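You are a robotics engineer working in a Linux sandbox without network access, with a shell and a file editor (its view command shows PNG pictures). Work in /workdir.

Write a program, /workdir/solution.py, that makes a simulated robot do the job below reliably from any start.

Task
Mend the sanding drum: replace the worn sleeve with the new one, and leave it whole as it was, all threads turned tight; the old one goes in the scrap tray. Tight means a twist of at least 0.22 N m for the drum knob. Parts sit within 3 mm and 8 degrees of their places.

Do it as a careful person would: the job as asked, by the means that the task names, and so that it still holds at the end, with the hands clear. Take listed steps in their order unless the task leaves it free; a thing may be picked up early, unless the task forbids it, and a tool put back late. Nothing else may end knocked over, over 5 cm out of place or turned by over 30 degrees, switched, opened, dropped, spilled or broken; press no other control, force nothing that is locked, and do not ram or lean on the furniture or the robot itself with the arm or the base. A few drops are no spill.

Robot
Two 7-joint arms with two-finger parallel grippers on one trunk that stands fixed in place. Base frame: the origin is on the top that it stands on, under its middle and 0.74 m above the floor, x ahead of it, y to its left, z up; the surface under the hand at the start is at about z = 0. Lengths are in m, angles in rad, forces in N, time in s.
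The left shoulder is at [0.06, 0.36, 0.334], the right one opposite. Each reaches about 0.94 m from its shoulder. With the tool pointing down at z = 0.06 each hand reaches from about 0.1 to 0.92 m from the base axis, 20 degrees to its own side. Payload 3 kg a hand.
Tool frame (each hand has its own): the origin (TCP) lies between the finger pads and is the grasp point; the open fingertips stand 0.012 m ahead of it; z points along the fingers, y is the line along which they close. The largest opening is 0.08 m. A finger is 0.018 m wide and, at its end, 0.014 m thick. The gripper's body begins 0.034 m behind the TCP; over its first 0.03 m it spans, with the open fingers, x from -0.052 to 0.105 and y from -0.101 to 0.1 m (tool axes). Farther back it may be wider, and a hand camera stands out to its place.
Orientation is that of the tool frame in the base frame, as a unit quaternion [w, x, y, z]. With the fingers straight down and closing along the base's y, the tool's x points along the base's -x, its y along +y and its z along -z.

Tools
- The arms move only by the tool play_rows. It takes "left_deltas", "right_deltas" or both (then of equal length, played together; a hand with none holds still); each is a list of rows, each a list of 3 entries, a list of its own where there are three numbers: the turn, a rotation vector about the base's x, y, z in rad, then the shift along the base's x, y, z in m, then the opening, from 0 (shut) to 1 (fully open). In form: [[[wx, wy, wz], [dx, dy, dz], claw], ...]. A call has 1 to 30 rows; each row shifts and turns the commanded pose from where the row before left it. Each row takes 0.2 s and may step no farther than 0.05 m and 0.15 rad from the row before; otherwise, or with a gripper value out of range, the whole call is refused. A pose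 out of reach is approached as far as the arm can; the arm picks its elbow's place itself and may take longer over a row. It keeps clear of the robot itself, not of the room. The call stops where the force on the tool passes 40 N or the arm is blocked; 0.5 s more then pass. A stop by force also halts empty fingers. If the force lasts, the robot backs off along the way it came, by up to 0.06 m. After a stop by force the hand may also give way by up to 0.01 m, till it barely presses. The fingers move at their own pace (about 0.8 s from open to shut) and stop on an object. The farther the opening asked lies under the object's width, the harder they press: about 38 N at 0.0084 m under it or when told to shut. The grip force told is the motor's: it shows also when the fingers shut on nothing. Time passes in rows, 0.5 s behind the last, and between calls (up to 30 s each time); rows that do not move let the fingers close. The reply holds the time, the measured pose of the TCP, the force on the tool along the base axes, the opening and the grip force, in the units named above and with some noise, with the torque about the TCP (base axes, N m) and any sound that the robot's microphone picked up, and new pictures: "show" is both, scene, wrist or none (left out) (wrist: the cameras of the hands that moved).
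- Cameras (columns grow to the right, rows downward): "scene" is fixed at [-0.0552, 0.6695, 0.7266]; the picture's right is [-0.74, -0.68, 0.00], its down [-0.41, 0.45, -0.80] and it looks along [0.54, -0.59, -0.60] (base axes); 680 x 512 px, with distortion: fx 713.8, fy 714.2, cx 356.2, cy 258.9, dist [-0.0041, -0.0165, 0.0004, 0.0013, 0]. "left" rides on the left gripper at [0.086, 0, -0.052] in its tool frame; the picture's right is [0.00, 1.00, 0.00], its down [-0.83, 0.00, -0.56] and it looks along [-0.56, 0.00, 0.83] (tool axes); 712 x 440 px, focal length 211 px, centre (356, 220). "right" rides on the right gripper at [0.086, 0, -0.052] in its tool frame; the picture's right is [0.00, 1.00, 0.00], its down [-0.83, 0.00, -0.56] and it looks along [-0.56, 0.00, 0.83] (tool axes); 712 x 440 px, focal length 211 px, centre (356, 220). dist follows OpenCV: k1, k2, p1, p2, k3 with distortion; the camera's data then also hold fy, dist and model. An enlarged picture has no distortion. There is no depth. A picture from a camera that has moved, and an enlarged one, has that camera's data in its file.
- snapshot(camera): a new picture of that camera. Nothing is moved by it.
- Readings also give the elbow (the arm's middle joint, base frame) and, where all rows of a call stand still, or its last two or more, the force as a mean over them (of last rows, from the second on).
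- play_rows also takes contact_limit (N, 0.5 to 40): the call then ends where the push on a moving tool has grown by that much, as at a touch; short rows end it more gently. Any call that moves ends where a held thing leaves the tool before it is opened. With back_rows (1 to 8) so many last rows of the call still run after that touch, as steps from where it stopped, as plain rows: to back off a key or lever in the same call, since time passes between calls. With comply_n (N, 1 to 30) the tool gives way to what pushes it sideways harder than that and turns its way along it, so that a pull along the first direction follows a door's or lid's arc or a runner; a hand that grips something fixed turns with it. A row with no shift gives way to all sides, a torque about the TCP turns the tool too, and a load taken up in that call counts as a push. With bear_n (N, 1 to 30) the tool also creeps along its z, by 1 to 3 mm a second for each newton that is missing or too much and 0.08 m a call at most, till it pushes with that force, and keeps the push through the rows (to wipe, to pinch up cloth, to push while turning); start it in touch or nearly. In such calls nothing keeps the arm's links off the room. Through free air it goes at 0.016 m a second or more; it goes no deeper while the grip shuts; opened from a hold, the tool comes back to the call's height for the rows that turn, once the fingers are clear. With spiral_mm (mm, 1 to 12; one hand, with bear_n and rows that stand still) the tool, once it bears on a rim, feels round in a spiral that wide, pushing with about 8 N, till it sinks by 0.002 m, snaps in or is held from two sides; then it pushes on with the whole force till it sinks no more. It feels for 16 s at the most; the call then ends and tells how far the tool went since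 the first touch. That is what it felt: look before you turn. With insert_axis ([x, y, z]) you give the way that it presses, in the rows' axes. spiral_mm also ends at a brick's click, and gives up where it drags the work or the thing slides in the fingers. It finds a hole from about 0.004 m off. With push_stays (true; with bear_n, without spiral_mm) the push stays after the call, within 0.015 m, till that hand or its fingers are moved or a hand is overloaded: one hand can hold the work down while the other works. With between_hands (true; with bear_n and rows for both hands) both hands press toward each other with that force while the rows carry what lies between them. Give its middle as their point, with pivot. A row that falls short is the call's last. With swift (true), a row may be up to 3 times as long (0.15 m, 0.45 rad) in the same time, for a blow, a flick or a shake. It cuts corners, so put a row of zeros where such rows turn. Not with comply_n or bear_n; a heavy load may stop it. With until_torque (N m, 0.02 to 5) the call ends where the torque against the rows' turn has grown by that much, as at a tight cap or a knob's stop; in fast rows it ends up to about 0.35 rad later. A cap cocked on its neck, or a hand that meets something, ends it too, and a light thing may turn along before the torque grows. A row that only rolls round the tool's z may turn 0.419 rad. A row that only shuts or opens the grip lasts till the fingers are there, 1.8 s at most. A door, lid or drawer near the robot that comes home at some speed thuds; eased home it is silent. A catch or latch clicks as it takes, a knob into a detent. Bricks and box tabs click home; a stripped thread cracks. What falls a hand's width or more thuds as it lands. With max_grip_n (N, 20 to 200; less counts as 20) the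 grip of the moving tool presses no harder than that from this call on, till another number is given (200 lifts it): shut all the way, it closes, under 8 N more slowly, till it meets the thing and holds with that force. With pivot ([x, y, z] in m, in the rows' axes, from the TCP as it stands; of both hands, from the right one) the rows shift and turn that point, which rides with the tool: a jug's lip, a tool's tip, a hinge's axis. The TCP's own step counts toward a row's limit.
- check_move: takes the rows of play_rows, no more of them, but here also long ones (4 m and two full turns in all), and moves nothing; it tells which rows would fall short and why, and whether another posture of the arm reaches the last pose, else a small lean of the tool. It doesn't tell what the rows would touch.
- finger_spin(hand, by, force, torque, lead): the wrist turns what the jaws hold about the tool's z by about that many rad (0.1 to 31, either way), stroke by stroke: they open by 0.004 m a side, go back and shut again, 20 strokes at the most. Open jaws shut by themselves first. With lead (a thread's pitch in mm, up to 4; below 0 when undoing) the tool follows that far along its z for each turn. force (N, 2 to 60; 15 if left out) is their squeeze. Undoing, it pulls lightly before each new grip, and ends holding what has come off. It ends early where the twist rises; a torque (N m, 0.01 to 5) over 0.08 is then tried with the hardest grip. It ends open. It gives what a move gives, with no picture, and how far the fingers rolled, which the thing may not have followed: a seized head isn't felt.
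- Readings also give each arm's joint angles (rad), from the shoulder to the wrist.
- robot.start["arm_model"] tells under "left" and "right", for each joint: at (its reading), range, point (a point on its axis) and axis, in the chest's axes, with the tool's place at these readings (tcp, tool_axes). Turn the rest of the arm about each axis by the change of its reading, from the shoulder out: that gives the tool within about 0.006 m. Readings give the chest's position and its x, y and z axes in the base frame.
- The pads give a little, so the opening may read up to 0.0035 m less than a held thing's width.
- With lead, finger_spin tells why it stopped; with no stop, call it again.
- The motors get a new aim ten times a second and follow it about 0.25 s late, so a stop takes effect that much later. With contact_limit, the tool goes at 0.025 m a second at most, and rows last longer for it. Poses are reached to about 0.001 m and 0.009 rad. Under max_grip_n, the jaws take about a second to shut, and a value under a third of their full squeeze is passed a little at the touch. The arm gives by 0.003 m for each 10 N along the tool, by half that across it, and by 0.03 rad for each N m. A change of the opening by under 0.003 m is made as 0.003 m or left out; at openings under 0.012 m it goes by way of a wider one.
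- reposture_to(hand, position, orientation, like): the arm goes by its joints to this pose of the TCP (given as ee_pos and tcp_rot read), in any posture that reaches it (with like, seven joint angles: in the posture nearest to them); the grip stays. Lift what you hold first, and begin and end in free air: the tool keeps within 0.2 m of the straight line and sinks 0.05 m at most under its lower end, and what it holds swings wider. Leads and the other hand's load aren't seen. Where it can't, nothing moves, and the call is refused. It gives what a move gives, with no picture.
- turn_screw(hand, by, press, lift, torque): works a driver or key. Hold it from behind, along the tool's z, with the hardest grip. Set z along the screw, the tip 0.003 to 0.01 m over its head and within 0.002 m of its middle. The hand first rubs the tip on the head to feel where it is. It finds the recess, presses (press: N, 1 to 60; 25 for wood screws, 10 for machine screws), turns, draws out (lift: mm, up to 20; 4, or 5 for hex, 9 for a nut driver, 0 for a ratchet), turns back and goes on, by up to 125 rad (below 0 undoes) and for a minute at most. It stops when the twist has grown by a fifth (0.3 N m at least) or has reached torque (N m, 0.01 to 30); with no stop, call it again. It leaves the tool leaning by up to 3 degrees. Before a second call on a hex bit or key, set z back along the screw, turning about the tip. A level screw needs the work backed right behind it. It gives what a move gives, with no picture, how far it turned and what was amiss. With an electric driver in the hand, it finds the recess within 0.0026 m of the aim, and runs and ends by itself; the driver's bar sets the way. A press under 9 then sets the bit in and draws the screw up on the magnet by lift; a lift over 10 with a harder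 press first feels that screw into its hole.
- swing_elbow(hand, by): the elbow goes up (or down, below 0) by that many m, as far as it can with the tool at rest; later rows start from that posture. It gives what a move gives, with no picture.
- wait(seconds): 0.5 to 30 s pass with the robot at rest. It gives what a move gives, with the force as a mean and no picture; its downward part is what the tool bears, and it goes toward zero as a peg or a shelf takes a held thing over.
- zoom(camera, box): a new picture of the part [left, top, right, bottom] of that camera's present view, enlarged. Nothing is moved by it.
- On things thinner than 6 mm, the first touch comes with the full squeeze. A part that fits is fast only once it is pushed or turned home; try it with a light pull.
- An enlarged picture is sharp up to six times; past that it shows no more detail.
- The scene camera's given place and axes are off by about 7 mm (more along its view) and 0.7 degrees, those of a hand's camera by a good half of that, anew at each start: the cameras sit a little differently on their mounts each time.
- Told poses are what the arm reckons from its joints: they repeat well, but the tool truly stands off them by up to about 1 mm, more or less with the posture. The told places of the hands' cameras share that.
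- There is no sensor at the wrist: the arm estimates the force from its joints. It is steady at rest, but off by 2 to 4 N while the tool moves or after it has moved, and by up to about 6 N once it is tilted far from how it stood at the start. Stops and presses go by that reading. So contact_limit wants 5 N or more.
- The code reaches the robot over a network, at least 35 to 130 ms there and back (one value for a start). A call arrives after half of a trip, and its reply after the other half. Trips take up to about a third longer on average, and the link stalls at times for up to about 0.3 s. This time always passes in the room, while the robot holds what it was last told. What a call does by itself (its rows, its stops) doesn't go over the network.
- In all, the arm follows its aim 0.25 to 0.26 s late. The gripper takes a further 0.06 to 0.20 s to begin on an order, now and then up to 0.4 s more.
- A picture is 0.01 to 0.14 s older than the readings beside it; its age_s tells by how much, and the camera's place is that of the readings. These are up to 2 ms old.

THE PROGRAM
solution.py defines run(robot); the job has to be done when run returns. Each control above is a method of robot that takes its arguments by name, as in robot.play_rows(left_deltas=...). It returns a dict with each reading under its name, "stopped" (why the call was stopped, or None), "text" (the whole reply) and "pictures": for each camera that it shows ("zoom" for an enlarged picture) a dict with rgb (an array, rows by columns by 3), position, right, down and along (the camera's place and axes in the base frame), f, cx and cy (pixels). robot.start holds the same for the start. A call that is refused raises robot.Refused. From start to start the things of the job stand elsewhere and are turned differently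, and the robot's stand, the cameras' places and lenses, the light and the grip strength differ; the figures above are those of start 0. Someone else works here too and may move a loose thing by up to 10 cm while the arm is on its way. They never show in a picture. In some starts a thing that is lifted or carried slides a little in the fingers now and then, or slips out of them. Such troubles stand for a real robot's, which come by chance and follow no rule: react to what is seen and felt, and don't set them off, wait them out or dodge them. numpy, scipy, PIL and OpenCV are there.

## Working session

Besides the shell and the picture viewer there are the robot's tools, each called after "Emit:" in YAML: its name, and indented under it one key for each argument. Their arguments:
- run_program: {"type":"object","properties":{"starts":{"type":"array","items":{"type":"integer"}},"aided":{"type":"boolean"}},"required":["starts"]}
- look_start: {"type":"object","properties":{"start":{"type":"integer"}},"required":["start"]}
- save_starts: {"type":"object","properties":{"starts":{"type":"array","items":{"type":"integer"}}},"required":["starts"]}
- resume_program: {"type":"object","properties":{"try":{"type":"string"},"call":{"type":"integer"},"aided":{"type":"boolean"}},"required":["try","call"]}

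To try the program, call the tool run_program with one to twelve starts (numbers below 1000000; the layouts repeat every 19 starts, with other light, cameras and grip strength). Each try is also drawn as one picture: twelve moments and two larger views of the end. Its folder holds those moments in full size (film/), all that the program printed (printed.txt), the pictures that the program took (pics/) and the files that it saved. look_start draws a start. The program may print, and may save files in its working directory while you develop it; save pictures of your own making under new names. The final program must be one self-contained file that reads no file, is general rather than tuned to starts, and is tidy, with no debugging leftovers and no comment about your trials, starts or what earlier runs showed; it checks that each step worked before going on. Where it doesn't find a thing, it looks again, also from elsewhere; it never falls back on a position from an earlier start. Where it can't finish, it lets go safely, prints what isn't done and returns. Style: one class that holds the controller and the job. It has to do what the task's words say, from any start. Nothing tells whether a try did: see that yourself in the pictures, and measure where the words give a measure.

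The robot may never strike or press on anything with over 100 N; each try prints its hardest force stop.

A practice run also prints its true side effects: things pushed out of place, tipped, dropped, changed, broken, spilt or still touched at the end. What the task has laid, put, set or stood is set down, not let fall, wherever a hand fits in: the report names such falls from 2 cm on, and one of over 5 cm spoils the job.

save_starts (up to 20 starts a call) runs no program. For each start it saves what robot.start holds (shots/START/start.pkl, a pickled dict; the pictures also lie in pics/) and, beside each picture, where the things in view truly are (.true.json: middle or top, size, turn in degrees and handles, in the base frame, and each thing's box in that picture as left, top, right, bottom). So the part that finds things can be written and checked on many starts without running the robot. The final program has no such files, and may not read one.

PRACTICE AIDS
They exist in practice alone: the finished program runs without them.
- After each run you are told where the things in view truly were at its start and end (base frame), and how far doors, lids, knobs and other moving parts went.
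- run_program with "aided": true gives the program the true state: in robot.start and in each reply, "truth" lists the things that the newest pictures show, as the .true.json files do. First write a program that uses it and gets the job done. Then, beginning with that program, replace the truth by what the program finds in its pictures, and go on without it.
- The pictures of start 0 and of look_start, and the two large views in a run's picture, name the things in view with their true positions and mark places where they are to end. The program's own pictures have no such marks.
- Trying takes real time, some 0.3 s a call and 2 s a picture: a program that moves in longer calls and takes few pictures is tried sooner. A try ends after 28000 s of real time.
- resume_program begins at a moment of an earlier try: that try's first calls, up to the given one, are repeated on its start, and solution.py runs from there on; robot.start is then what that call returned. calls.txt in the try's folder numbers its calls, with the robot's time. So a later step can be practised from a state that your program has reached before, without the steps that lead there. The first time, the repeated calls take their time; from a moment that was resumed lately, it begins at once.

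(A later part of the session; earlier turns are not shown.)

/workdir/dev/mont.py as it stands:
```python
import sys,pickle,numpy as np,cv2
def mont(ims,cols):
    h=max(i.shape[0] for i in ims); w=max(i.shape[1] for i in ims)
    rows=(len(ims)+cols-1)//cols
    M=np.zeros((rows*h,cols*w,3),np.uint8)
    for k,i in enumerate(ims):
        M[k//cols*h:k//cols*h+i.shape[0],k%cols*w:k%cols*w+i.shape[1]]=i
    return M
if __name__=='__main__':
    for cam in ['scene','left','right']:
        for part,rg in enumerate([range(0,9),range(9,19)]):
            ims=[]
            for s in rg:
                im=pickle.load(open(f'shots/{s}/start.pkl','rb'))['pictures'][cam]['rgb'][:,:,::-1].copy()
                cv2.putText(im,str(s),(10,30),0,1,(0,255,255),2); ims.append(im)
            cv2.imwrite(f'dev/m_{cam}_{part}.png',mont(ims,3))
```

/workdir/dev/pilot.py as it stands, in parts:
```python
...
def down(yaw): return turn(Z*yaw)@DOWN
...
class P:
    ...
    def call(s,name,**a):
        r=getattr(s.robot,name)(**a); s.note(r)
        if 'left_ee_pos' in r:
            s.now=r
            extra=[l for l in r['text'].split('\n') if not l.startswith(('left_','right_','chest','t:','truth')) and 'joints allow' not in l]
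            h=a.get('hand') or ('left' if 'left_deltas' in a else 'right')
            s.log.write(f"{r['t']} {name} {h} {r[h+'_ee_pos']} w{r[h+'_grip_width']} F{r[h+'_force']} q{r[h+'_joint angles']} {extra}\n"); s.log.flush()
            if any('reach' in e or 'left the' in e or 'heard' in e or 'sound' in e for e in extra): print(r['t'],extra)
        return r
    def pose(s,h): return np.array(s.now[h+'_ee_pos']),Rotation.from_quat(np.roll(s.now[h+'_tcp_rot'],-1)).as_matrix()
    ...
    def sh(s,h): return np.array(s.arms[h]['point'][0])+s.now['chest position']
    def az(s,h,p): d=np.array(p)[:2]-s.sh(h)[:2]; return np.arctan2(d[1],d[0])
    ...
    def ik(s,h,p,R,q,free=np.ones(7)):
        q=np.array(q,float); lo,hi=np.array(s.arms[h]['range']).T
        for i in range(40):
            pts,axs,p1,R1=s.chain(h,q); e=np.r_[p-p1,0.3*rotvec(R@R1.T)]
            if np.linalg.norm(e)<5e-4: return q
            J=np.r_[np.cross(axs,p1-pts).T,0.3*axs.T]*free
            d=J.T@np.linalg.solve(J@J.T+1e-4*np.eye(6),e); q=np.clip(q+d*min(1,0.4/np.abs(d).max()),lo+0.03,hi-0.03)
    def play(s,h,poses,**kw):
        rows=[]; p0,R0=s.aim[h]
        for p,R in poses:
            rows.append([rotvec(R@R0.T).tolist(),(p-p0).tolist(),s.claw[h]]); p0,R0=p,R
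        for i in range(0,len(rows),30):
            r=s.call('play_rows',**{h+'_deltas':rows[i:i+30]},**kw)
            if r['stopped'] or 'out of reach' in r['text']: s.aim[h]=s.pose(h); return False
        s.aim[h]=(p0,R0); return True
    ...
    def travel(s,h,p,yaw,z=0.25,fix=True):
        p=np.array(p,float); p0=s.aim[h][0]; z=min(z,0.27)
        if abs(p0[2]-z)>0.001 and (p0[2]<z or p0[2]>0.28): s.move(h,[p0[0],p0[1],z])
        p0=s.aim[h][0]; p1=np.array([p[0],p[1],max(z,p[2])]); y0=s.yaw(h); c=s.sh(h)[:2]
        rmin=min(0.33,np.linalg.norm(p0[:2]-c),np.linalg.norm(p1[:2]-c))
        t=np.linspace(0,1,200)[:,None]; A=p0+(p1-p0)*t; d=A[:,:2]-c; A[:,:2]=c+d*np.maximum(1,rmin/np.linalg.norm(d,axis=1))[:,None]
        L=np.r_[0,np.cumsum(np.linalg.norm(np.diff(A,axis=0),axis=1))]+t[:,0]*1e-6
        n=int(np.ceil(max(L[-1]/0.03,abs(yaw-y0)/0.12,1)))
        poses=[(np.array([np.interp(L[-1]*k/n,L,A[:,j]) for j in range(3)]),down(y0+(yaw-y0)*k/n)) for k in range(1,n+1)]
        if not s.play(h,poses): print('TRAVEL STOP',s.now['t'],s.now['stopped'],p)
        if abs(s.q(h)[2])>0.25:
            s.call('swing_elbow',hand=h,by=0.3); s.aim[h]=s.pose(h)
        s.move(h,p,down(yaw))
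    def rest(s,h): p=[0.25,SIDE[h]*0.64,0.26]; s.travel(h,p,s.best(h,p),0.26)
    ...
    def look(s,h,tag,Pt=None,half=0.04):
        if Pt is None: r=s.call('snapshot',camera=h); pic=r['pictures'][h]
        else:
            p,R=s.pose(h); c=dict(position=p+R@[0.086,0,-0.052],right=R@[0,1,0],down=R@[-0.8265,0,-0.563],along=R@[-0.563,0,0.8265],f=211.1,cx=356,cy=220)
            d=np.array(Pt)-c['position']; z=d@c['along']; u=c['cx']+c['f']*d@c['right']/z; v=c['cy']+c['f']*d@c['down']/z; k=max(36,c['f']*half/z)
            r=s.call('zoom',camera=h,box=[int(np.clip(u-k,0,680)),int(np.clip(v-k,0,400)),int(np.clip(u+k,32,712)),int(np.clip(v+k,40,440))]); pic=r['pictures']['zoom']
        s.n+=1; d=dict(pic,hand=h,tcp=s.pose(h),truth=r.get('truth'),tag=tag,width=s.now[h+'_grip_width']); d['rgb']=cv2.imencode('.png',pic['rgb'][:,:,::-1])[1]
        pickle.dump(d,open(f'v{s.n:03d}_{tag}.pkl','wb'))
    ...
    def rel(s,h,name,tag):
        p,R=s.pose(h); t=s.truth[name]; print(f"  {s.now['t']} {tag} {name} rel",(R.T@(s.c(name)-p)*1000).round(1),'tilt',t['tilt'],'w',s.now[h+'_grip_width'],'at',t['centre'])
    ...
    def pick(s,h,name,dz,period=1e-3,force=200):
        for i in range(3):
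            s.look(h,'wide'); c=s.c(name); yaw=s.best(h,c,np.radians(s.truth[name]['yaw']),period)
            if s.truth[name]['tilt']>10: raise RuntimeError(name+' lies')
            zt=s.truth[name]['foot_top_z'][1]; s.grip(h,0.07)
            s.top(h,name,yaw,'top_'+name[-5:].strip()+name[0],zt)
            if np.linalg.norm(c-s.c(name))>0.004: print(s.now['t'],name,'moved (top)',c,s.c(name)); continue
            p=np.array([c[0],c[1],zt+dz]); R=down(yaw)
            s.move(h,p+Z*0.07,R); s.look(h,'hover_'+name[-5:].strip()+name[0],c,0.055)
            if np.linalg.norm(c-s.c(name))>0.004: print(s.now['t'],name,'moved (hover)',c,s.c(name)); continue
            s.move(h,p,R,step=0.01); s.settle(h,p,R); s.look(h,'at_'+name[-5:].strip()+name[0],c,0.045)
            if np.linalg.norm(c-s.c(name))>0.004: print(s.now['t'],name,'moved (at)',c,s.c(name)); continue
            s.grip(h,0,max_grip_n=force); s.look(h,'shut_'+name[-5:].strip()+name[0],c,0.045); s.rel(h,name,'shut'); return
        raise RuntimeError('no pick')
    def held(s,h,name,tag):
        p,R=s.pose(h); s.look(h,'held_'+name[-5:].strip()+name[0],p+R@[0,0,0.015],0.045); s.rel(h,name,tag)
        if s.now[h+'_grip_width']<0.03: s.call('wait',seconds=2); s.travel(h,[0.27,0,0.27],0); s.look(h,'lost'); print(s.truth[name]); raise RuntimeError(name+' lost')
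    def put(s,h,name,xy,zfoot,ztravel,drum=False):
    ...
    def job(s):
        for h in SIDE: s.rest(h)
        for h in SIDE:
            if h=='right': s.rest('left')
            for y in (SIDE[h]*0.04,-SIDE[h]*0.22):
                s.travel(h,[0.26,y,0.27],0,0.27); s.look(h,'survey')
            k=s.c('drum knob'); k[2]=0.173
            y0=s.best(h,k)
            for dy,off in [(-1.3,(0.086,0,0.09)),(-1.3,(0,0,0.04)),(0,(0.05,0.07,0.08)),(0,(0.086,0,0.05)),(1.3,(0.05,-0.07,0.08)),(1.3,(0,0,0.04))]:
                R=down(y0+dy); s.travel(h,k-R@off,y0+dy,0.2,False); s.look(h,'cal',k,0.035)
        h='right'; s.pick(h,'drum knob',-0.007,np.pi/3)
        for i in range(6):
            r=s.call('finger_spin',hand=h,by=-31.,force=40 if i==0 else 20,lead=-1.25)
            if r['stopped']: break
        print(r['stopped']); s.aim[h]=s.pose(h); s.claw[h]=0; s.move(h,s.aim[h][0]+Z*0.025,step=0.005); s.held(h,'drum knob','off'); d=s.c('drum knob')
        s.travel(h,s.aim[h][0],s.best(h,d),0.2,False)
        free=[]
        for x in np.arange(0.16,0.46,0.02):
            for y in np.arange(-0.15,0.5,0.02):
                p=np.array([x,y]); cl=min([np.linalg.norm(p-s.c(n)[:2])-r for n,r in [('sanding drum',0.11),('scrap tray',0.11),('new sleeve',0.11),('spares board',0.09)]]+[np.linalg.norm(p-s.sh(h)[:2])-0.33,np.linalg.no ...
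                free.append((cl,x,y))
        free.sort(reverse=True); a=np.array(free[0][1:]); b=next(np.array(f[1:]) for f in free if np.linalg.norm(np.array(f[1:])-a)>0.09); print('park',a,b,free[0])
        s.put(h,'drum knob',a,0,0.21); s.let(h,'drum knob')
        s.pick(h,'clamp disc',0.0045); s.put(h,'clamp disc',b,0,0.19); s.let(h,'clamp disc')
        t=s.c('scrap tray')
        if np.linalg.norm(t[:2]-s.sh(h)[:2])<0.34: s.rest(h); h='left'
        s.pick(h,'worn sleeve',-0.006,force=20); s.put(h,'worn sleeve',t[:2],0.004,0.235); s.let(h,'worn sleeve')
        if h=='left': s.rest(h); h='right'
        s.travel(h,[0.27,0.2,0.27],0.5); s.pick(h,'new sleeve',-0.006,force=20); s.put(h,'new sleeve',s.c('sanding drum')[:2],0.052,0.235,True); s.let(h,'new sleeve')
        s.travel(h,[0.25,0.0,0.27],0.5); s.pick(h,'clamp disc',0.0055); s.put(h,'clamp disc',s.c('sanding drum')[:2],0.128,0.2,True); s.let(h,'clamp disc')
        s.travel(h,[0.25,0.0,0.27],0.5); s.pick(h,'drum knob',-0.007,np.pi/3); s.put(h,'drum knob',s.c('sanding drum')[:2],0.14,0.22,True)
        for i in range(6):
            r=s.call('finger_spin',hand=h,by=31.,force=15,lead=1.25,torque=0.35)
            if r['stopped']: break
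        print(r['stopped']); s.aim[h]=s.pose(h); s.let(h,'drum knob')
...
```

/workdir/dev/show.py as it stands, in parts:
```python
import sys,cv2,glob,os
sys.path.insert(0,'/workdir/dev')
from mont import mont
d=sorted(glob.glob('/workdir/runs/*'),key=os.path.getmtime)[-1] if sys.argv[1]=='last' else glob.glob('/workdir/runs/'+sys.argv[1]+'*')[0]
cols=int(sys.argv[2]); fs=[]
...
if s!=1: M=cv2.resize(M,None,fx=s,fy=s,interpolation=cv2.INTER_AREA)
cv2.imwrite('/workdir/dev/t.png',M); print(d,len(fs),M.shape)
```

```bash
cd /workdir && grep -v "row 1'" runs/014_start1/printed.txt | cut -c1-200 | head -30; grep -n -B2 -A1 "leant\|swing" runs/014_start1/log.txt | cut -c1-250 | head -70
```

```text
  109.6 shut drum knob rel [ 0.2 -0.5 12.5] tilt 0 w 0.0362 at [0.311, -0.015, 0.154]
it has come off its thread and is still held
  288.9 off drum knob rel [-0.4  0.8 11.1] tilt 1 w 0.0362 at [0.312, -0.016, 0.192]
park [0.3  0.49] [0.2  0.13] (np.float64(0.07289926712983286), np.float64(0.29999999999999993), np.float64(0.48999999999999966))
  297.3 lifted drum knob rel [ 0.4 -0.4 11.5] tilt 1 w 0.0362 at [0.311, -0.015, 0.198]
301.6 ['right hand out of reach, approached as far as the arm can: row 15 (row 15: the arm is stretched; short by 0.028 m and 0.017 rad)']
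TRAVEL STOP 301.6 None [0.3  0.49 0.21]
303.3 ['right hand out of reach, approached as far as the arm can: row 1 (row 1: the arm is stretched; short by 0.029 m and 0.017 rad)']
304.1 ['right hand out of reach, approached as far as the arm can: row 1 (row 1: the arm would meet the other arm; short by 0.027 m and 0.0 rad)']
  304.1 over drum knob rel [ 0.8 -1.1 10.6] tilt 1 w 0.0362 at [0.302, 0.403, 0.199]
305.0 ['right hand out of reach, approached as far as the arm can: row 1 (row 1: the arm would meet the other arm; short by 0.027 m and 0.017 rad)']
305.8 ['right hand out of reach, approached as far as the arm can: row 1 (row 1: the arm would meet the other arm; short by 0.027 m and 0.017 rad)']
306.6 ['right hand out of reach, approached as far as the arm can: row 1 (row 1: the arm would meet the other arm; short by 0.027 m and 0.017 rad)']
307.4 ['right hand out of reach, approached as far as the arm can: row 1 (row 1: the arm would meet the other arm; short by 0.027 m and 0.017 rad)']
309.9 ['right hand out of reach, approached as far as the arm can: row 3 (row 3: the arm would meet the other arm; short by 0.004 m and 0.0 rad)']
  309.9 down drum knob rel [ 1.  -1.4 10.4] tilt 1 w 0.0362 at [0.302, 0.403, 0.193]
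311.4 ['heard: thud']
313.0 ['right hand out of reach, approached as far as the arm can: row 2 (row 2: the arm is stretched; short by 0.012 m and 0.0 rad)']
  left {'name': 'drum knob', 'centre': [0.273, 0.497, 0.019], 'size': [0.039, 0.037, 0.037], 'yaw': -119.0, 'tilt': 180, 'foot_top_z': [0.0, 0.037]}
TRAVEL STOP 318.3 stopped in row 10 (right hand): the arm was blocked; the commanded pose is now the measured one [0.33993223 0.06633751 0.226     ]
  328.1 shut clamp disc rel [-0.2 -0.9  8.7] tilt 0 w 0.0429 at [0.312, -0.015, 0.132]
  329.6 lifted clamp disc rel [ 0.2 -0.1  8.4] tilt 0 w 0.0429 at [0.312, -0.015, 0.182]
  335.9 over clamp disc rel [-0.5 -0.5  8.1] tilt 0 w 0.0429 at [0.201, 0.13, 0.016]
  341.0 down clamp disc rel [-1.  -1.1  7.9] tilt 0 w 0.0429 at [0.201, 0.131, 0.004]
  left {'name': 'clamp disc', 'centre': [0.201, 0.131, 0.004], 'size': [0.044, 0.044, 0.008], 'yaw': -55.0, 'tilt': 0, 'foot_top_z': [0.0, 0.008]}
  371.6 shut worn sleeve rel [ 0.6  0.1 32.5] tilt 0 w 0.0422 at [0.312, -0.015, 0.09]
  374.0 lifted worn sleeve rel [ 1.1  0.2 32.3] tilt 0 w 0.0422 at [0.312, -0.014, 0.203]
376.7 ['left hand out of reach, approached as far as the arm can: row 10 (row 10: the arm would meet the other arm; short by 0.005 m and 0.0 rad)', 'hardest press of base, trunk or arm so far: 39 N', 
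TRAVEL STOP 376.7 None [ 0.299 -0.303  0.235]
378.6 ['left hand out of reach, approached as far as the arm can: row 1 (row 1: the arm would meet the other arm; short by 0.005 m and 0.0 rad)', 'hardest press of base, trunk or arm so far: 39 N', 's
1-1.8 play_rows left [0.3219, 0.0962, 0.2602] w0.08 F[0.5, -1.2, 1.5] q[0.597, -0.452, 0.197, 2.723, 0.113, 0.867, 0.703] []
2-6.7 play_rows left [0.2493, 0.6401, 0.2598] w0.08 F[1.1, -0.3, 1.2] q[-0.37, -0.679, -0.634, 2.798, -0.466, 0.974, 0.061] []
3:7.9 swing_elbow left [0.2497, 0.6396, 0.2596] w0.08 F[0.3, -0.4, 0.5] q[-0.586, -0.609, -0.41, 2.812, -0.29, 0.92, -0.077] ['left hand out of reach, approached as far as the arm can: row 1']
4-8.7 play_rows left [0.2504, 0.6401, 0.2608] w0.08 F[-0.5, -0.4, 0.9] q[-0.585, -0.607, -0.41, 2.806, -0.29, 0.923, -0.075] []
5-10.5 play_rows right [0.2989, -0.1533, 0.2602] w0.08 F[-0.5, -0.7, 0.4] q[0.562, -0.663, 0.164, 2.878, 0.127, 0.923, 0.613] []
6-15.0 play_rows right [0.2499, -0.6406, 0.2597] w0.08 F[0.6, 0.5, 0.4] q[-0.389, -0.672, -0.616, 2.801, -0.454, 0.963, 0.054] []
7:16.2 swing_elbow right [0.25, -0.6405, 0.2594] w0.08 F[-0.3, -0.2, 0.5] q[-0.616, -0.602, -0.379, 2.813, -0.271, 0.909, -0.089] ['right hand out of reach, approached as far as the arm can: row 1']
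8-17.0 play_rows right [0.2495, -0.6398, 0.2608] w0.08 F[1.0, -0.9, 1.1] q[-0.614, -0.604, -0.38, 2.808, -0.267, 0.923, -0.091] []
9-17.8 play_rows left [0.2504, 0.6404, 0.2702] w0.08 F[-0.3, -0.9, 0.2] q[-0.602, -0.623, -0.386, 2.794, -0.272, 0.953, -0.084] []
10-22.9 play_rows left [0.2593, 0.0396, 0.2706] w0.08 F[-0.5, 0.5, -0.2] q[0.407, -0.529, 0.611, 2.677, 0.363, 0.949, 0.735] []
11:23.9 swing_elbow left [0.2594, 0.0401, 0.2703] w0.08 F[0.0, -0.1, 0.8] q[0.508, -0.503, 0.51, 2.684, 0.298, 0.929, 0.784] ['left hand out of reach, approached as far as the arm can: row 1']
12-24.7 play_rows left [0.2609, 0.04, 0.2706] w0.08 F[-0.7, 0.2, 1.2] q[0.506, -0.497, 0.508, 2.683, 0.295, 0.927, 0.775] []
13-27.3 play_rows left [0.2611, -0.2206, 0.2697] w0.08 F[-0.4, 0.1, 1.4] q[0.578, 0.335, 0.721, 1.887, -0.262, 1.018, 1.407] []
14:28.6 swing_elbow left [0.2608, -0.2201, 0.27] w0.08 F[0.0, -0.7, 0.5] q[0.897, 0.271, 0.367, 1.897, -0.119, 0.993, 1.312] ['left hand out of reach, approached as far as the arm can: row 1']
15-29.4 play_rows left [0.2604, -0.2204, 0.2702] w0.08 F[0.5, -0.1, 1.6] q[0.895, 0.271, 0.368, 1.897, -0.112, 0.99, 1.314] []
16-34.5 play_rows left [0.2381, -0.0612, 0.2631] w0.08 F[0.2, 0.9, 0.6] q[0.773, -0.19, 0.393, 2.459, 0.096, 0.866, -1.484] []
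17:35.4 swing_elbow left [0.2381, -0.0613, 0.2631] w0.08 F[0.2, 1.0, 0.8] q[0.773, -0.188, 0.394, 2.457, 0.094, 0.866, -1.478] ['left hand out of reach, approached as far as the arm can: row 1']
18-36.2 play_rows left [0.238, -0.0613, 0.2632] w0.08 F[0.8, 0.1, 0.9] q[0.775, -0.194, 0.394, 2.464, 0.096, 0.855, -1.48] []
19-37.7 play_rows left [0.3113, -0.0152, 0.2131] w0.08 F[0.3, -0.5, 1.7] q[0.686, -0.106, 0.297, 2.532, 0.051, 0.709, -1.635] []
20:38.6 swing_elbow left [0.3108, -0.0156, 0.2134] w0.08 F[0.0, -0.4, 1.4] q[0.686, -0.108, 0.298, 2.532, 0.047, 0.709, -1.63] ['left hand out of reach, approached as far as the arm can: row 1']
21-39.4 play_rows left [0.3117, -0.015, 0.2133] w0.08 F[-0.5, -0.3, 1.4] q[0.684, -0.108, 0.297, 2.532, 0.047, 0.709, -1.634] []
22-42.3 play_rows left [0.2584, -0.0837, 0.2528] w0.08 F[-0.3, 0.3, 1.8] q[0.677, -0.087, 0.471, 2.381, 0.047, 0.843, -0.166] []
23:43.2 swing_elbow left [0.2585, -0.0835, 0.2525] w0.08 F[0.4, 0.1, 1.4] q[0.677, -0.087, 0.471, 2.381, 0.049, 0.843, -0.169] ['left hand out of reach, approached as far as the arm can: row 1']
24-44.0 play_rows left [0.2578, -0.0823, 0.2532] w0.08 F[-0.3, -0.1, 0.5] q[0.677, -0.091, 0.471, 2.382, 0.051, 0.845, -0.171] []
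25-45.3 play_rows left [0.3358, -0.0971, 0.2232] w0.08 F[-1.5, 0.1, 1.4] q[0.616, 0.11, 0.415, 2.244, -0.065, 0.798, -0.202] []
26:46.2 swing_elbow left [0.3355, -0.0968, 0.2229] w0.08 F[-0.7, 0.0, 1.5] q[0.616, 0.108, 0.415, 2.248, -0.066, 0.794, -0.201] ['left hand out of reach, approached as far as the arm can: row 1']
27-47.0 play_rows left [0.3359, -0.0975, 0.223] w0.08 F[-0.7, 0.2, 0.3] q[0.613, 0.11, 0.417, 2.246, -0.054, 0.794, -0.22] []
28-50.1 play_rows left [0.3593, 0.0559, 0.253] w0.08 F[-0.6, 0.0, 0.3] q[0.513, -0.265, 0.283, 2.574, 0.099, 0.819, 0.737] []
29:51.0 swing_elbow left [0.3594, 0.0558, 0.2529] w0.08 F[-0.6, -0.1, 0.4] q[0.513, -0.264, 0.283, 2.573, 0.099, 0.82, 0.735] ['left hand out of reach, approached as far as the arm can: row 1']
30-51.8 play_rows left [0.3594, 0.0558, 0.2527] w0.08 F[0.0, -0.6, 1.9] q[0.511, -0.258, 0.284, 2.566, 0.094, 0.831, 0.738] []
31-53.3 play_rows left [0.3108, -0.0155, 0.2136] w0.08 F[-0.6, 1.1, 0.8] q[0.571, -0.11, 0.415, 2.525, 0.061, 0.721, 0.955] []
32:54.1 swing_elbow left [0.311, -0.0149, 0.2131] w0.08 F[-0.4, 0.6, 1.5] q[0.571, -0.11, 0.415, 2.529, 0.065, 0.719, 0.951] ['left hand out of reach, approached as far as the arm can: row 1']
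33-54.9 play_rows left [0.311, -0.015, 0.2131] w0.08 F[-0.4, 0.7, 1.5] q[0.571, -0.11, 0.415, 2.527, 0.065, 0.719, 0.951] []
34-56.0 play_rows left [0.3109, -0.0152, 0.2596] w0.08 F[-0.6, -1.0, 0.7] q[0.578, -0.208, 0.401, 2.489, 0.113, 0.843, 0.916] []
35-61.6 play_rows left [0.2491, 0.6402, 0.26] w0.08 F[1.1, -0.2, 1.2] q[-0.401, -0.663, -0.602, 2.796, -0.435, 0.969, 0.037] []
36:62.9 swing_elbow left [0.2501, 0.6397, 0.2602] w0.08 F[0.8, 0.2, 1.6] q[-0.693, -0.586, -0.298, 2.812, -0.206, 0.909, -0.14] ['left hand out of reach, approached as far as the arm can: row 1']
37-63.7 play_rows left [0.25, 0.6398, 0.2602] w0.08 F[0.9, 0.1, 1.5] q[-0.702, -0.585, -0.288, 2.812, -0.201, 0.909, -0.143] []
38-64.5 play_rows right [0.2498, -0.6396, 0.2709] w0.08 F[-1.2, 0.3, -0.6] q[-0.614, -0.621, -0.374, 2.793, -0.264, 0.956, -0.089] []
39-69.8 play_rows right [0.26, -0.0393, 0.2703] w0.08 F[-1.1, 0.4, 0.1] q[0.379, -0.541, 0.637, 2.679, 0.387, 0.948, 0.714] []
40:71.2 swing_elbow right [0.2598, -0.0392, 0.27] w0.08 F[-1.5, -0.8, 0.3] q[0.859, -0.447, 0.157, 2.695, 0.087, 0.89, 0.948] ['right hand out of reach, approached as far as the arm can: row 1']
41-72.0 play_rows right [0.2603, -0.04, 0.2702] w0.08 F[-0.8, -1.1, 0.4] q[0.857, -0.449, 0.155, 2.695, 0.089, 0.89, 0.944] []
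42-74.5 play_rows right [0.2605, 0.2197, 0.2704] w0.08 F[0.0, -1.1, 1.2] q[0.929, 0.271, 0.332, 1.894, -0.103, 0.998, 1.302] []
43:75.4 swing_elbow right [0.2604, 0.2193, 0.2699] w0.08 F[0.1, -1.0, 0.3] q[0.929, 0.267, 0.332, 1.899, -0.101, 0.991, 1.3] ['right hand out of reach, approached as far as the arm can: row 1']
44-76.2 play_rows right [0.2599, 0.2208, 0.2704] w0.08 F[-1.3, -0.5, 0.5] q[0.93, 0.269, 0.332, 1.894, -0.103, 0.995, 1.311] []
--
72-288.9 play_rows right [0.3114, -0.0154, 0.2031] w0.0362 F[-1.1, -0.9, -0.7] q[0.688, -0.159, 0.26, 2.623, 0.065, 0.661, -3.37] []
73-294.8 play_rows right [0.3119, -0.0151, 0.2036] w0.0362 F[0.9, -1.1, -0.4] q[0.415, -0.173, 0.538, 2.615, 0.138, 0.679, -0.4] []
74:295.7 swing_elbow right [0.3118, -0.0151, 0.2034] w0.0362 F[0.6, -1.0, -0.4] q[0.417, -0.173, 0.538, 2.615, 0.136, 0.679, -0.403] ['right hand out of reach, approached as far as the arm can: row 1']
75-296.5 play_rows right [0.3109, -0.0138, 0.2025] w0.0362 F[0.4, 0.1, -1.0] q[0.415, -0.168, 0.541, 2.615, 0.134, 0.675, -0.391] []
76-297.3 play_rows right [0.3107, -0.0145, 0.2095] w0.0362 F[0.0, -0.9, -1.3] q[0.419, -0.188, 0.536, 2.609, 0.145, 0.7, -0.398] []
77-301.6 play_rows right [0.3009, 0.4038, 0.2094] w0.0362 F[-0.8, -0.1, 0.2] q[1.086, 1.164, 0.531, 0.609, -0.492, 1.438, -0.148] ['right hand out of reach, approached as far as the arm can: row 15 (row 15: the arm is stretched; short by 0.028 m and 
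78:302.5 swing_elbow right [0.3009, 0.4038, 0.2096] w0.0362 F[-0.5, -0.2, 0.0] q[1.084, 1.164, 0.531, 0.611, -0.492, 1.438, -0.148] ['right hand out of reach, approached as far as the arm can: row 1']
79-303.3 play_rows right [0.3009, 0.4038, 0.2096] w0.0362 F[-0.4, -0.3, -0.1] q[1.084, 1.164, 0.531, 0.611, -0.492, 1.438, -0.148] ['right hand out of reach, approached as far as the arm can: row 1 (row 1: the arm is stretched; short by 0.029 m and 0
--
89-314.3 play_rows right [0.2989, 0.4019, 0.2375] w0.0701 F[-0.3, -0.4, -2.2] q[1.028, 1.312, 1.145, 0.436, -1.084, 1.628, -0.112] []
90-315.6 play_rows right [0.2967, 0.3999, 0.259] w0.0701 F[-0.5, -0.6, -0.8] q[1.016, 1.272, 1.136, 0.464, -1.063, 1.644, -0.106] []
91:318.3 play_rows right [0.3193, 0.1734, 0.2562] w0.0701 F[-0.6, -2.6, -1.6] q[-0.098, 0.88, 1.477, 1.939, -0.944, 1.26, 0.363] ['the right forearm leant on something, up to 43 N', 'hardest press of base, trunk or arm so far: 39 N', 'stops so far: 1
92:319.2 swing_elbow right [0.3203, 0.1725, 0.2549] w0.0701 F[0.8, 1.0, -0.3] q[-0.096, 0.876, 1.468, 1.936, -0.932, 1.26, 0.36] ['right hand out of reach, approached as far as the arm can: row 1', 'the right forearm leant on something, up to 36 N', 
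93:320.0 play_rows right [0.3181, 0.1702, 0.2527] w0.0701 F[-0.7, 0.1, 0.7] q[-0.105, 0.873, 1.471, 1.951, -0.934, 1.251, 0.358] ['the right forearm leant on something, up to 38 N', 'hardest press of base, trunk or arm so far: 39 N', 'stops so far: 3
94:321.0 play_rows right [0.3168, 0.1682, 0.2518] w0.0701 F[-1.5, 0.7, 0.2] q[-0.11, 0.873, 1.475, 1.958, -0.934, 1.25, 0.358] ['the right forearm leant on something, up to 24 N', 'hardest press of base, trunk or arm so far: 39 N', 'stops so far: 4',
95:322.2 play_rows right [0.3163, 0.1592, 0.2453] w0.0701 F[-0.5, 0.6, 1.2] q[-0.14, 0.866, 1.478, 1.997, -0.941, 1.23, 0.368] ['the right forearm leant on something, up to 21 N', 'hardest press of base, trunk or arm so far: 39 N', 'stops so far: 5',
96:324.2 play_rows right [0.311, -0.0147, 0.1409] w0.0701 F[-1.1, 1.2, 0.8] q[-0.668, 0.853, 1.513, 2.543, -1.152, 0.965, 0.482] ['the right forearm leant on something, up to 8 N', 'hardest press of base, trunk or arm so far: 39 N', 'stops so far: 5'
97-325.0 play_rows right [0.3124, -0.0152, 0.1408] w0.0701 F[-1.9, -0.4, -0.6] q[-0.667, 0.853, 1.511, 2.541, -1.15, 0.969, 0.476] ['hardest press of base, trunk or arm so far: 39 N', 'stops so far: 5']
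--
102-329.6 play_rows right [0.312, -0.0148, 0.1904] w0.0429 F[1.3, 0.0, -2.4] q[-0.768, 0.867, 1.688, 2.536, -1.042, 1.07, 0.431] ['hardest press of base, trunk or arm so far: 39 N', 'stops so far: 5']
103-331.7 play_rows right [0.1998, 0.1301, 0.1904] w0.0429 F[0.4, 0.2, -0.6] q[-0.127, 0.841, 1.494, 2.269, -1.0, 1.08, 0.379] ['hardest press of base, trunk or arm so far: 39 N', 'stops so far: 5']
104:333.3 swing_elbow right [0.1991, 0.1304, 0.1902] w0.0429 F[0.7, -0.5, -1.1] q[0.168, 0.232, 1.122, 2.34, -0.319, 0.724, -0.073] ['right hand out of reach, approached as far as the arm can: row 1', 'hardest press of base, trunk or arm so far: 39 N
105-334.1 play_rows right [0.2006, 0.1299, 0.1899] w0.0429 F[-0.5, 1.0, -0.8] q[0.164, 0.234, 1.122, 2.34, -0.319, 0.726, -0.075] ['hardest press of base, trunk or arm so far: 39 N', 'stops so far: 5']
--
118-354.1 play_rows left [0.2498, 0.64, 0.2602] w0.0701 F[1.4, -0.3, 0.0] q[-0.7, -0.583, -0.29, 2.812, -0.201, 0.909, -0.143] ['hardest press of base, trunk or arm so far: 39 N', 'stops so far: 5']
```

```bash
cd /workdir && cat > dev/vs.py <<'E'
import sys,glob,pickle,cv2,numpy as np,os
sys.path.insert(0,'/workdir/dev')
from mont import mont
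def load(f):
    d=pickle.load(open(f,'rb')); d['bgr']=cv2.imdecode(d['rgb'],1); d['rgb']=d['bgr'][:,:,::-1].copy(); return d
if __name__=='__main__':
    cols=int(sys.argv[1]); H=int(sys.argv[2]); fs=[]
    for g in sys.argv[3:]: fs+=sorted(glob.glob('/workdir/runs/'+g+'.pkl'))
    ims=[]
    for f in fs:
        im=load(f)['bgr']; im=cv2.resize(im,None,fx=H/im.shape[0],fy=H/im.shape[0],interpolation=cv2.INTER_AREA); cv2.putText(im,os.path.basename(f)[1:-4],(4,14),0,0.45,(0,255,255),1); ims.append(im)
    M=mont(ims,cols); cv2.imwrite('/workdir/dev/t.png',M); print(len(fs),M.shape)
E
ls runs/014_start3/ | grep pkl | tr '\n' ' '; python3 dev/vs.py 5 300 '014_start3/*drumtop*' '014_start3/*_top_*' '014_start3/*_hover*' '014_start3/*_left*'
```

```text
v001_survey.pkl v002_survey.pkl v003_cal.pkl v004_cal.pkl v005_cal.pkl v006_cal.pkl v007_cal.pkl v008_cal.pkl v009_survey.pkl v010_survey.pkl v011_cal.pkl v012_cal.pkl v013_cal.pkl v014_cal.pkl v015_cal.pkl v016_cal.pkl v017_wide.pkl v018_top_knobd.pkl v019_hover_knobd.pkl v020_at_knobd.pkl v021_shut_knobd.pkl v022_held_knobd.pkl v023_held_knobd.pkl v024_held_knobd.pkl v025_held_knobd.pkl v026_left_knobd.pkl v027_wide.pkl v028_top_discc.pkl v029_hover_discc.pkl v030_at_discc.pkl v031_shut_discc.pkl v032_held_discc.pkl v033_held_discc.pkl v034_held_discc.pkl v035_left_discc.pkl v036_wide.pkl v037_top_leevew.pkl v038_hover_leevew.pkl v039_at_leevew.pkl v040_shut_leevew.pkl v041_held_leevew.pkl v042_held_leevew.pkl v043_held_leevew.pkl v044_left_leevew.pkl v045_wide.pkl v046_top_leeven.pkl v047_hover_leeven.pkl v048_at_leeven.pkl v049_shut_leeven.pkl v050_held_leeven.pkl v051_drumtop_n.pkl v052_held_leeven.pkl v053_held_leeven.pkl v054_left_leeven.pkl v055_wide.pkl v056_top_discc.pkl v057_hover_discc.pkl v058_at_discc.pkl v059_shut_discc.pkl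 v060_held_discc.pkl v061_drumtop_c.pkl v062_held_discc.pkl v063_held_discc.pkl v064_left_discc.pkl v065_wide.pkl v066_top_knobd.pkl v067_hover_knobd.pkl v068_at_knobd.pkl v069_shut_knobd.pkl v070_held_knobd.pkl v071_drumtop_d.pkl v072_held_knobd.pkl v073_held_knobd.pkl v074_left_knobd.pkl 21 (1500, 2425, 3)
```

View /workdir/dev/t.png

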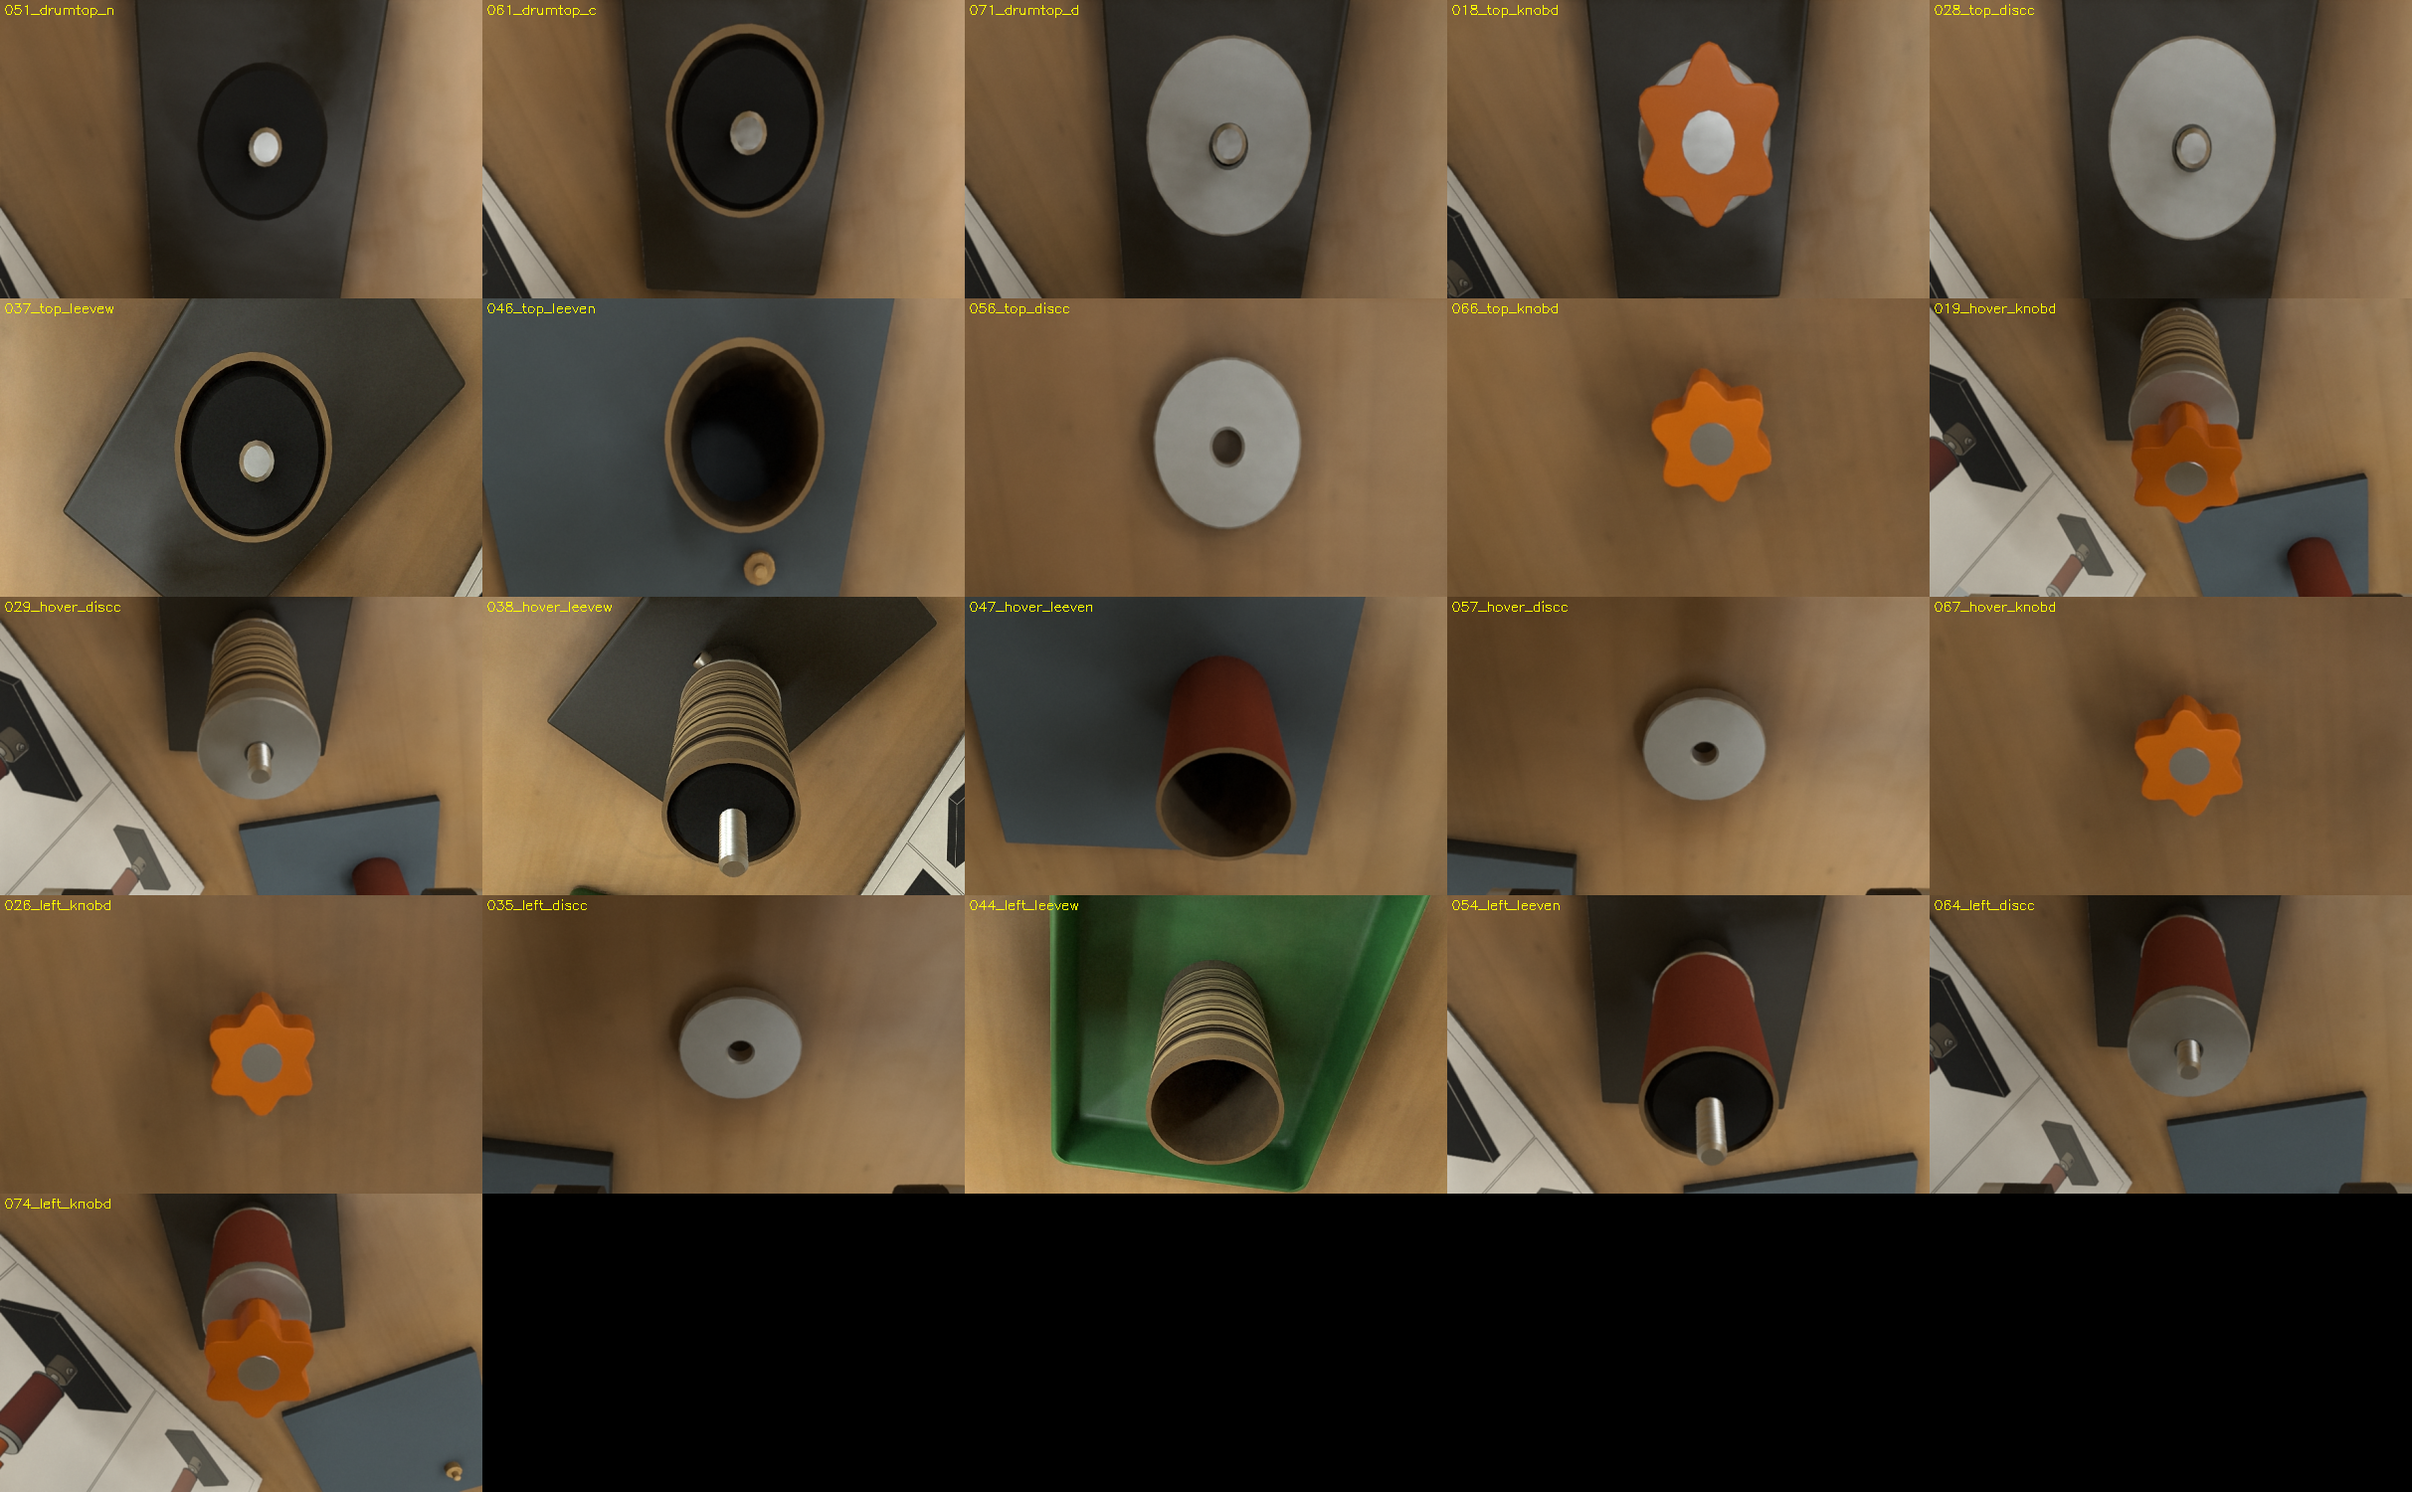

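```bash
cd /workdir && python3 dev/vs.py 4 260 '014_start3/v02[012]*' '014_start3/v03[0124]*'  '014_start3/v04[01]*' '014_start3/v04[89]*' '014_start3/v05[03]*' '014_start3/v06[23]*' '014_start3/v073*'
```

```text
16 (1040, 1684, 3)
```

View /workdir/dev/t.png

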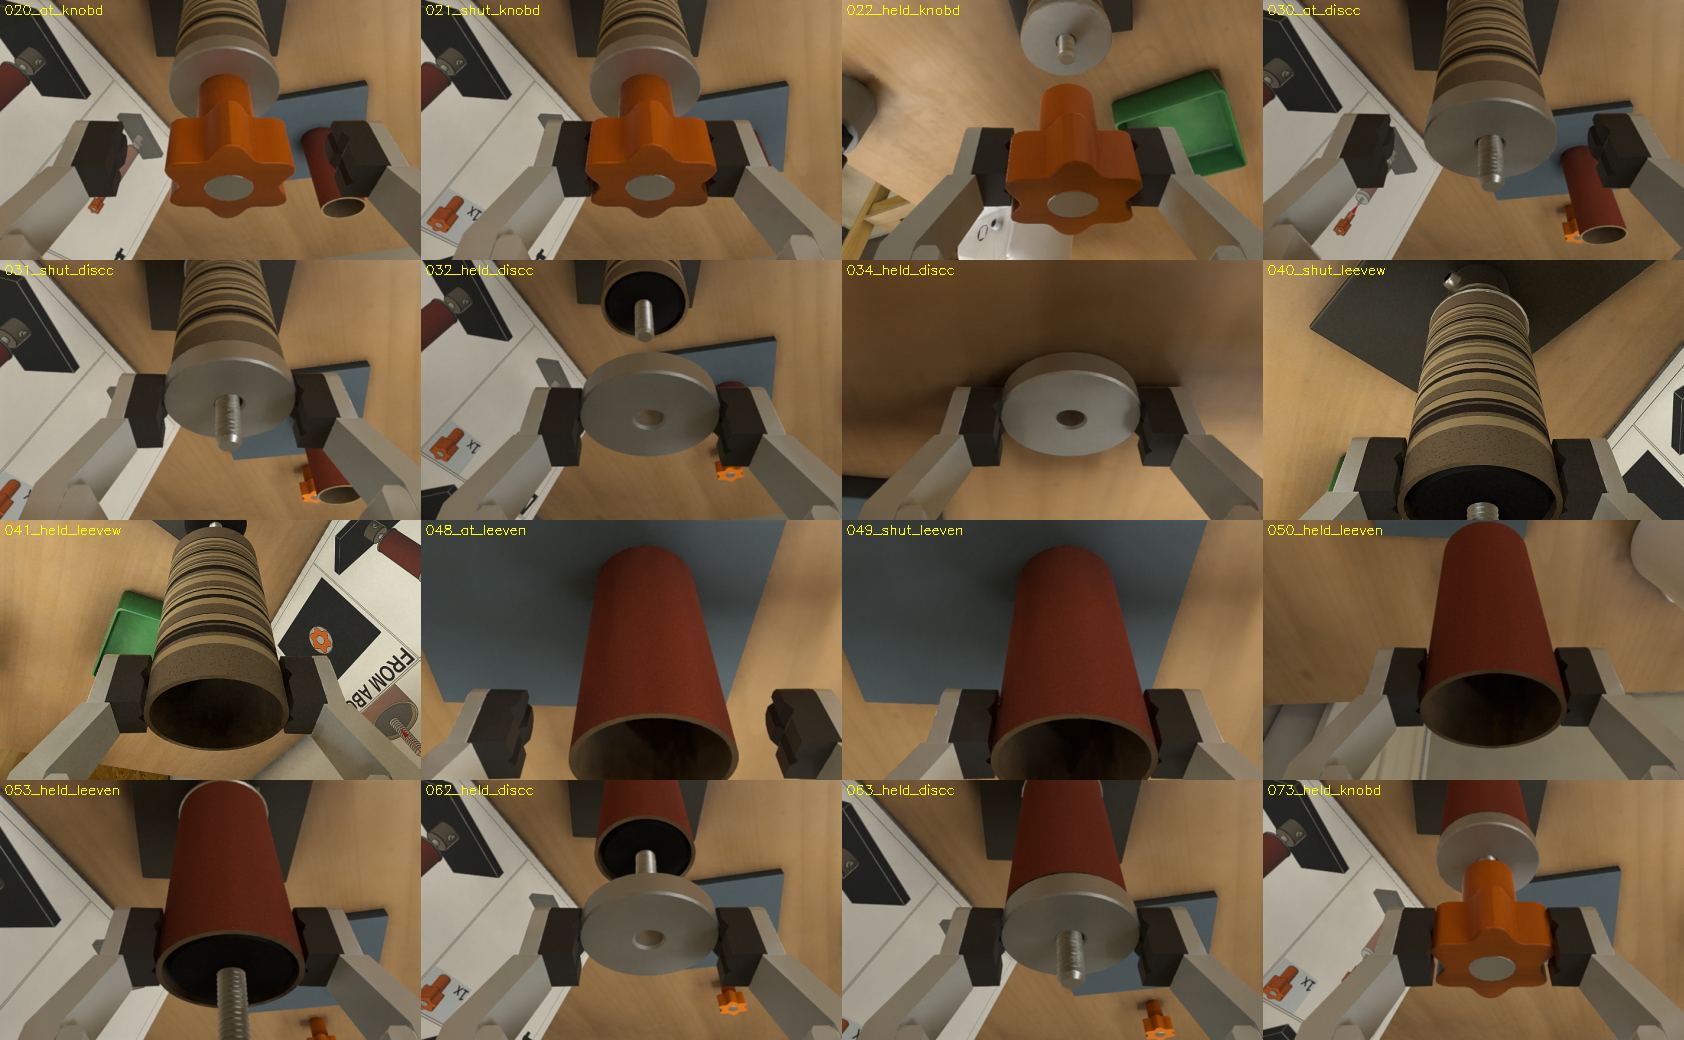

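```bash
cd /workdir && python3 - <<'E'
s=open('dev/pilot.py').read()
s=s.replace("""        if abs(s.q(h)[2])>0.25:
            s.call('swing_elbow',hand=h,by=0.3); s.aim[h]=s.pose(h)
""","")
s=s.replace("""        if not s.play(h,poses): print('TRAVEL STOP',s.now['t'],s.now['stopped'],p)
""","""        m=int(np.ceil(max(L[-1]/0.17,1)))
        if L[-1]<0.1 and abs(yaw-y0)<0.3: s.play(h,poses); m=0
        for k in range(1,m+1):
            a=np.array([np.interp(L[-1]*k/m,L,A[:,j]) for j in range(3)]); y=y0+(yaw-y0)*k/m; az=s.az(h,a)
            q=s.ik(h,a,down(y),[-SIDE[h]*az,-0.3,0,2.4,0,1,np.clip(SIDE[h]*(y-az),-3.5,2)],np.array([1,1,0,1,1,1,1]))
            try: r=s.call('reposture_to',hand=h,position=a.tolist(),orientation=np.roll(Rotation.from_matrix(down(y)).as_quat(),1).tolist(),**({} if q is None else dict(like=q.tolist())))
            except s.robot.Refused as e: print('REFUSED',h,a,y,q,e); continue
            s.aim[h]=(a,down(y))
            if r['stopped']: print('TRAVEL STOP',s.now['t'],r['stopped']); s.aim[h]=s.pose(h); break
""")
s=s.replace("for y in np.arange(-0.15,0.5,0.02)","for y in np.arange(-0.15,0.2,0.02)").replace("np.linalg.norm(p-s.sh('left')[:2])-0.2,","np.linalg.norm(p-s.sh('left')[:2])-0.27,")
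s=s.replace("if any('reach' in e or 'left the' in e or 'heard' in e or 'sound' in e for e in extra): print(r['t'],extra)","if any('reach' in e or 'left the' in e or 'heard' in e or 'sound' in e or 'leant' in e or 'slip' in e or 'slid' in e for e in extra): print(r['t'],name,[e[:150] for e in extra if 'so far' not in e])")
s=s.replace("s.look(h,'lost'); print(s.truth[name])","s.look(h,'lost'); s.travel(h,[0.27,0.2,0.27],0.3); s.look(h,'lost'); print(s.truth[name])")
s=s.replace("s.look(h,'shut_'+name[-5:].strip()+name[0],c,0.045); s.rel(h,name,'shut'); return","return")
s=s.replace("        for h in SIDE:\n            if h=='right': s.rest('left')","        for h in ['right']:")
s=s.replace("np.linalg.norm(t[:2]-s.sh(h)[:2])<0.34: s.rest(h); h='left'","np.linalg.norm(t[:2]-s.sh(h)[:2])<0.31: s.rest(h); h='left'")
s=s.replace("s.put(h,'worn sleeve',t[:2],0.004,0.235)","s.put(h,'worn sleeve',t[:2]+[0.02,0.02],0.004,0.235)")
open('dev/pilot.py','w').write(s)
E
cp dev/pilot.py solution.py
```

```text
(no output)
```

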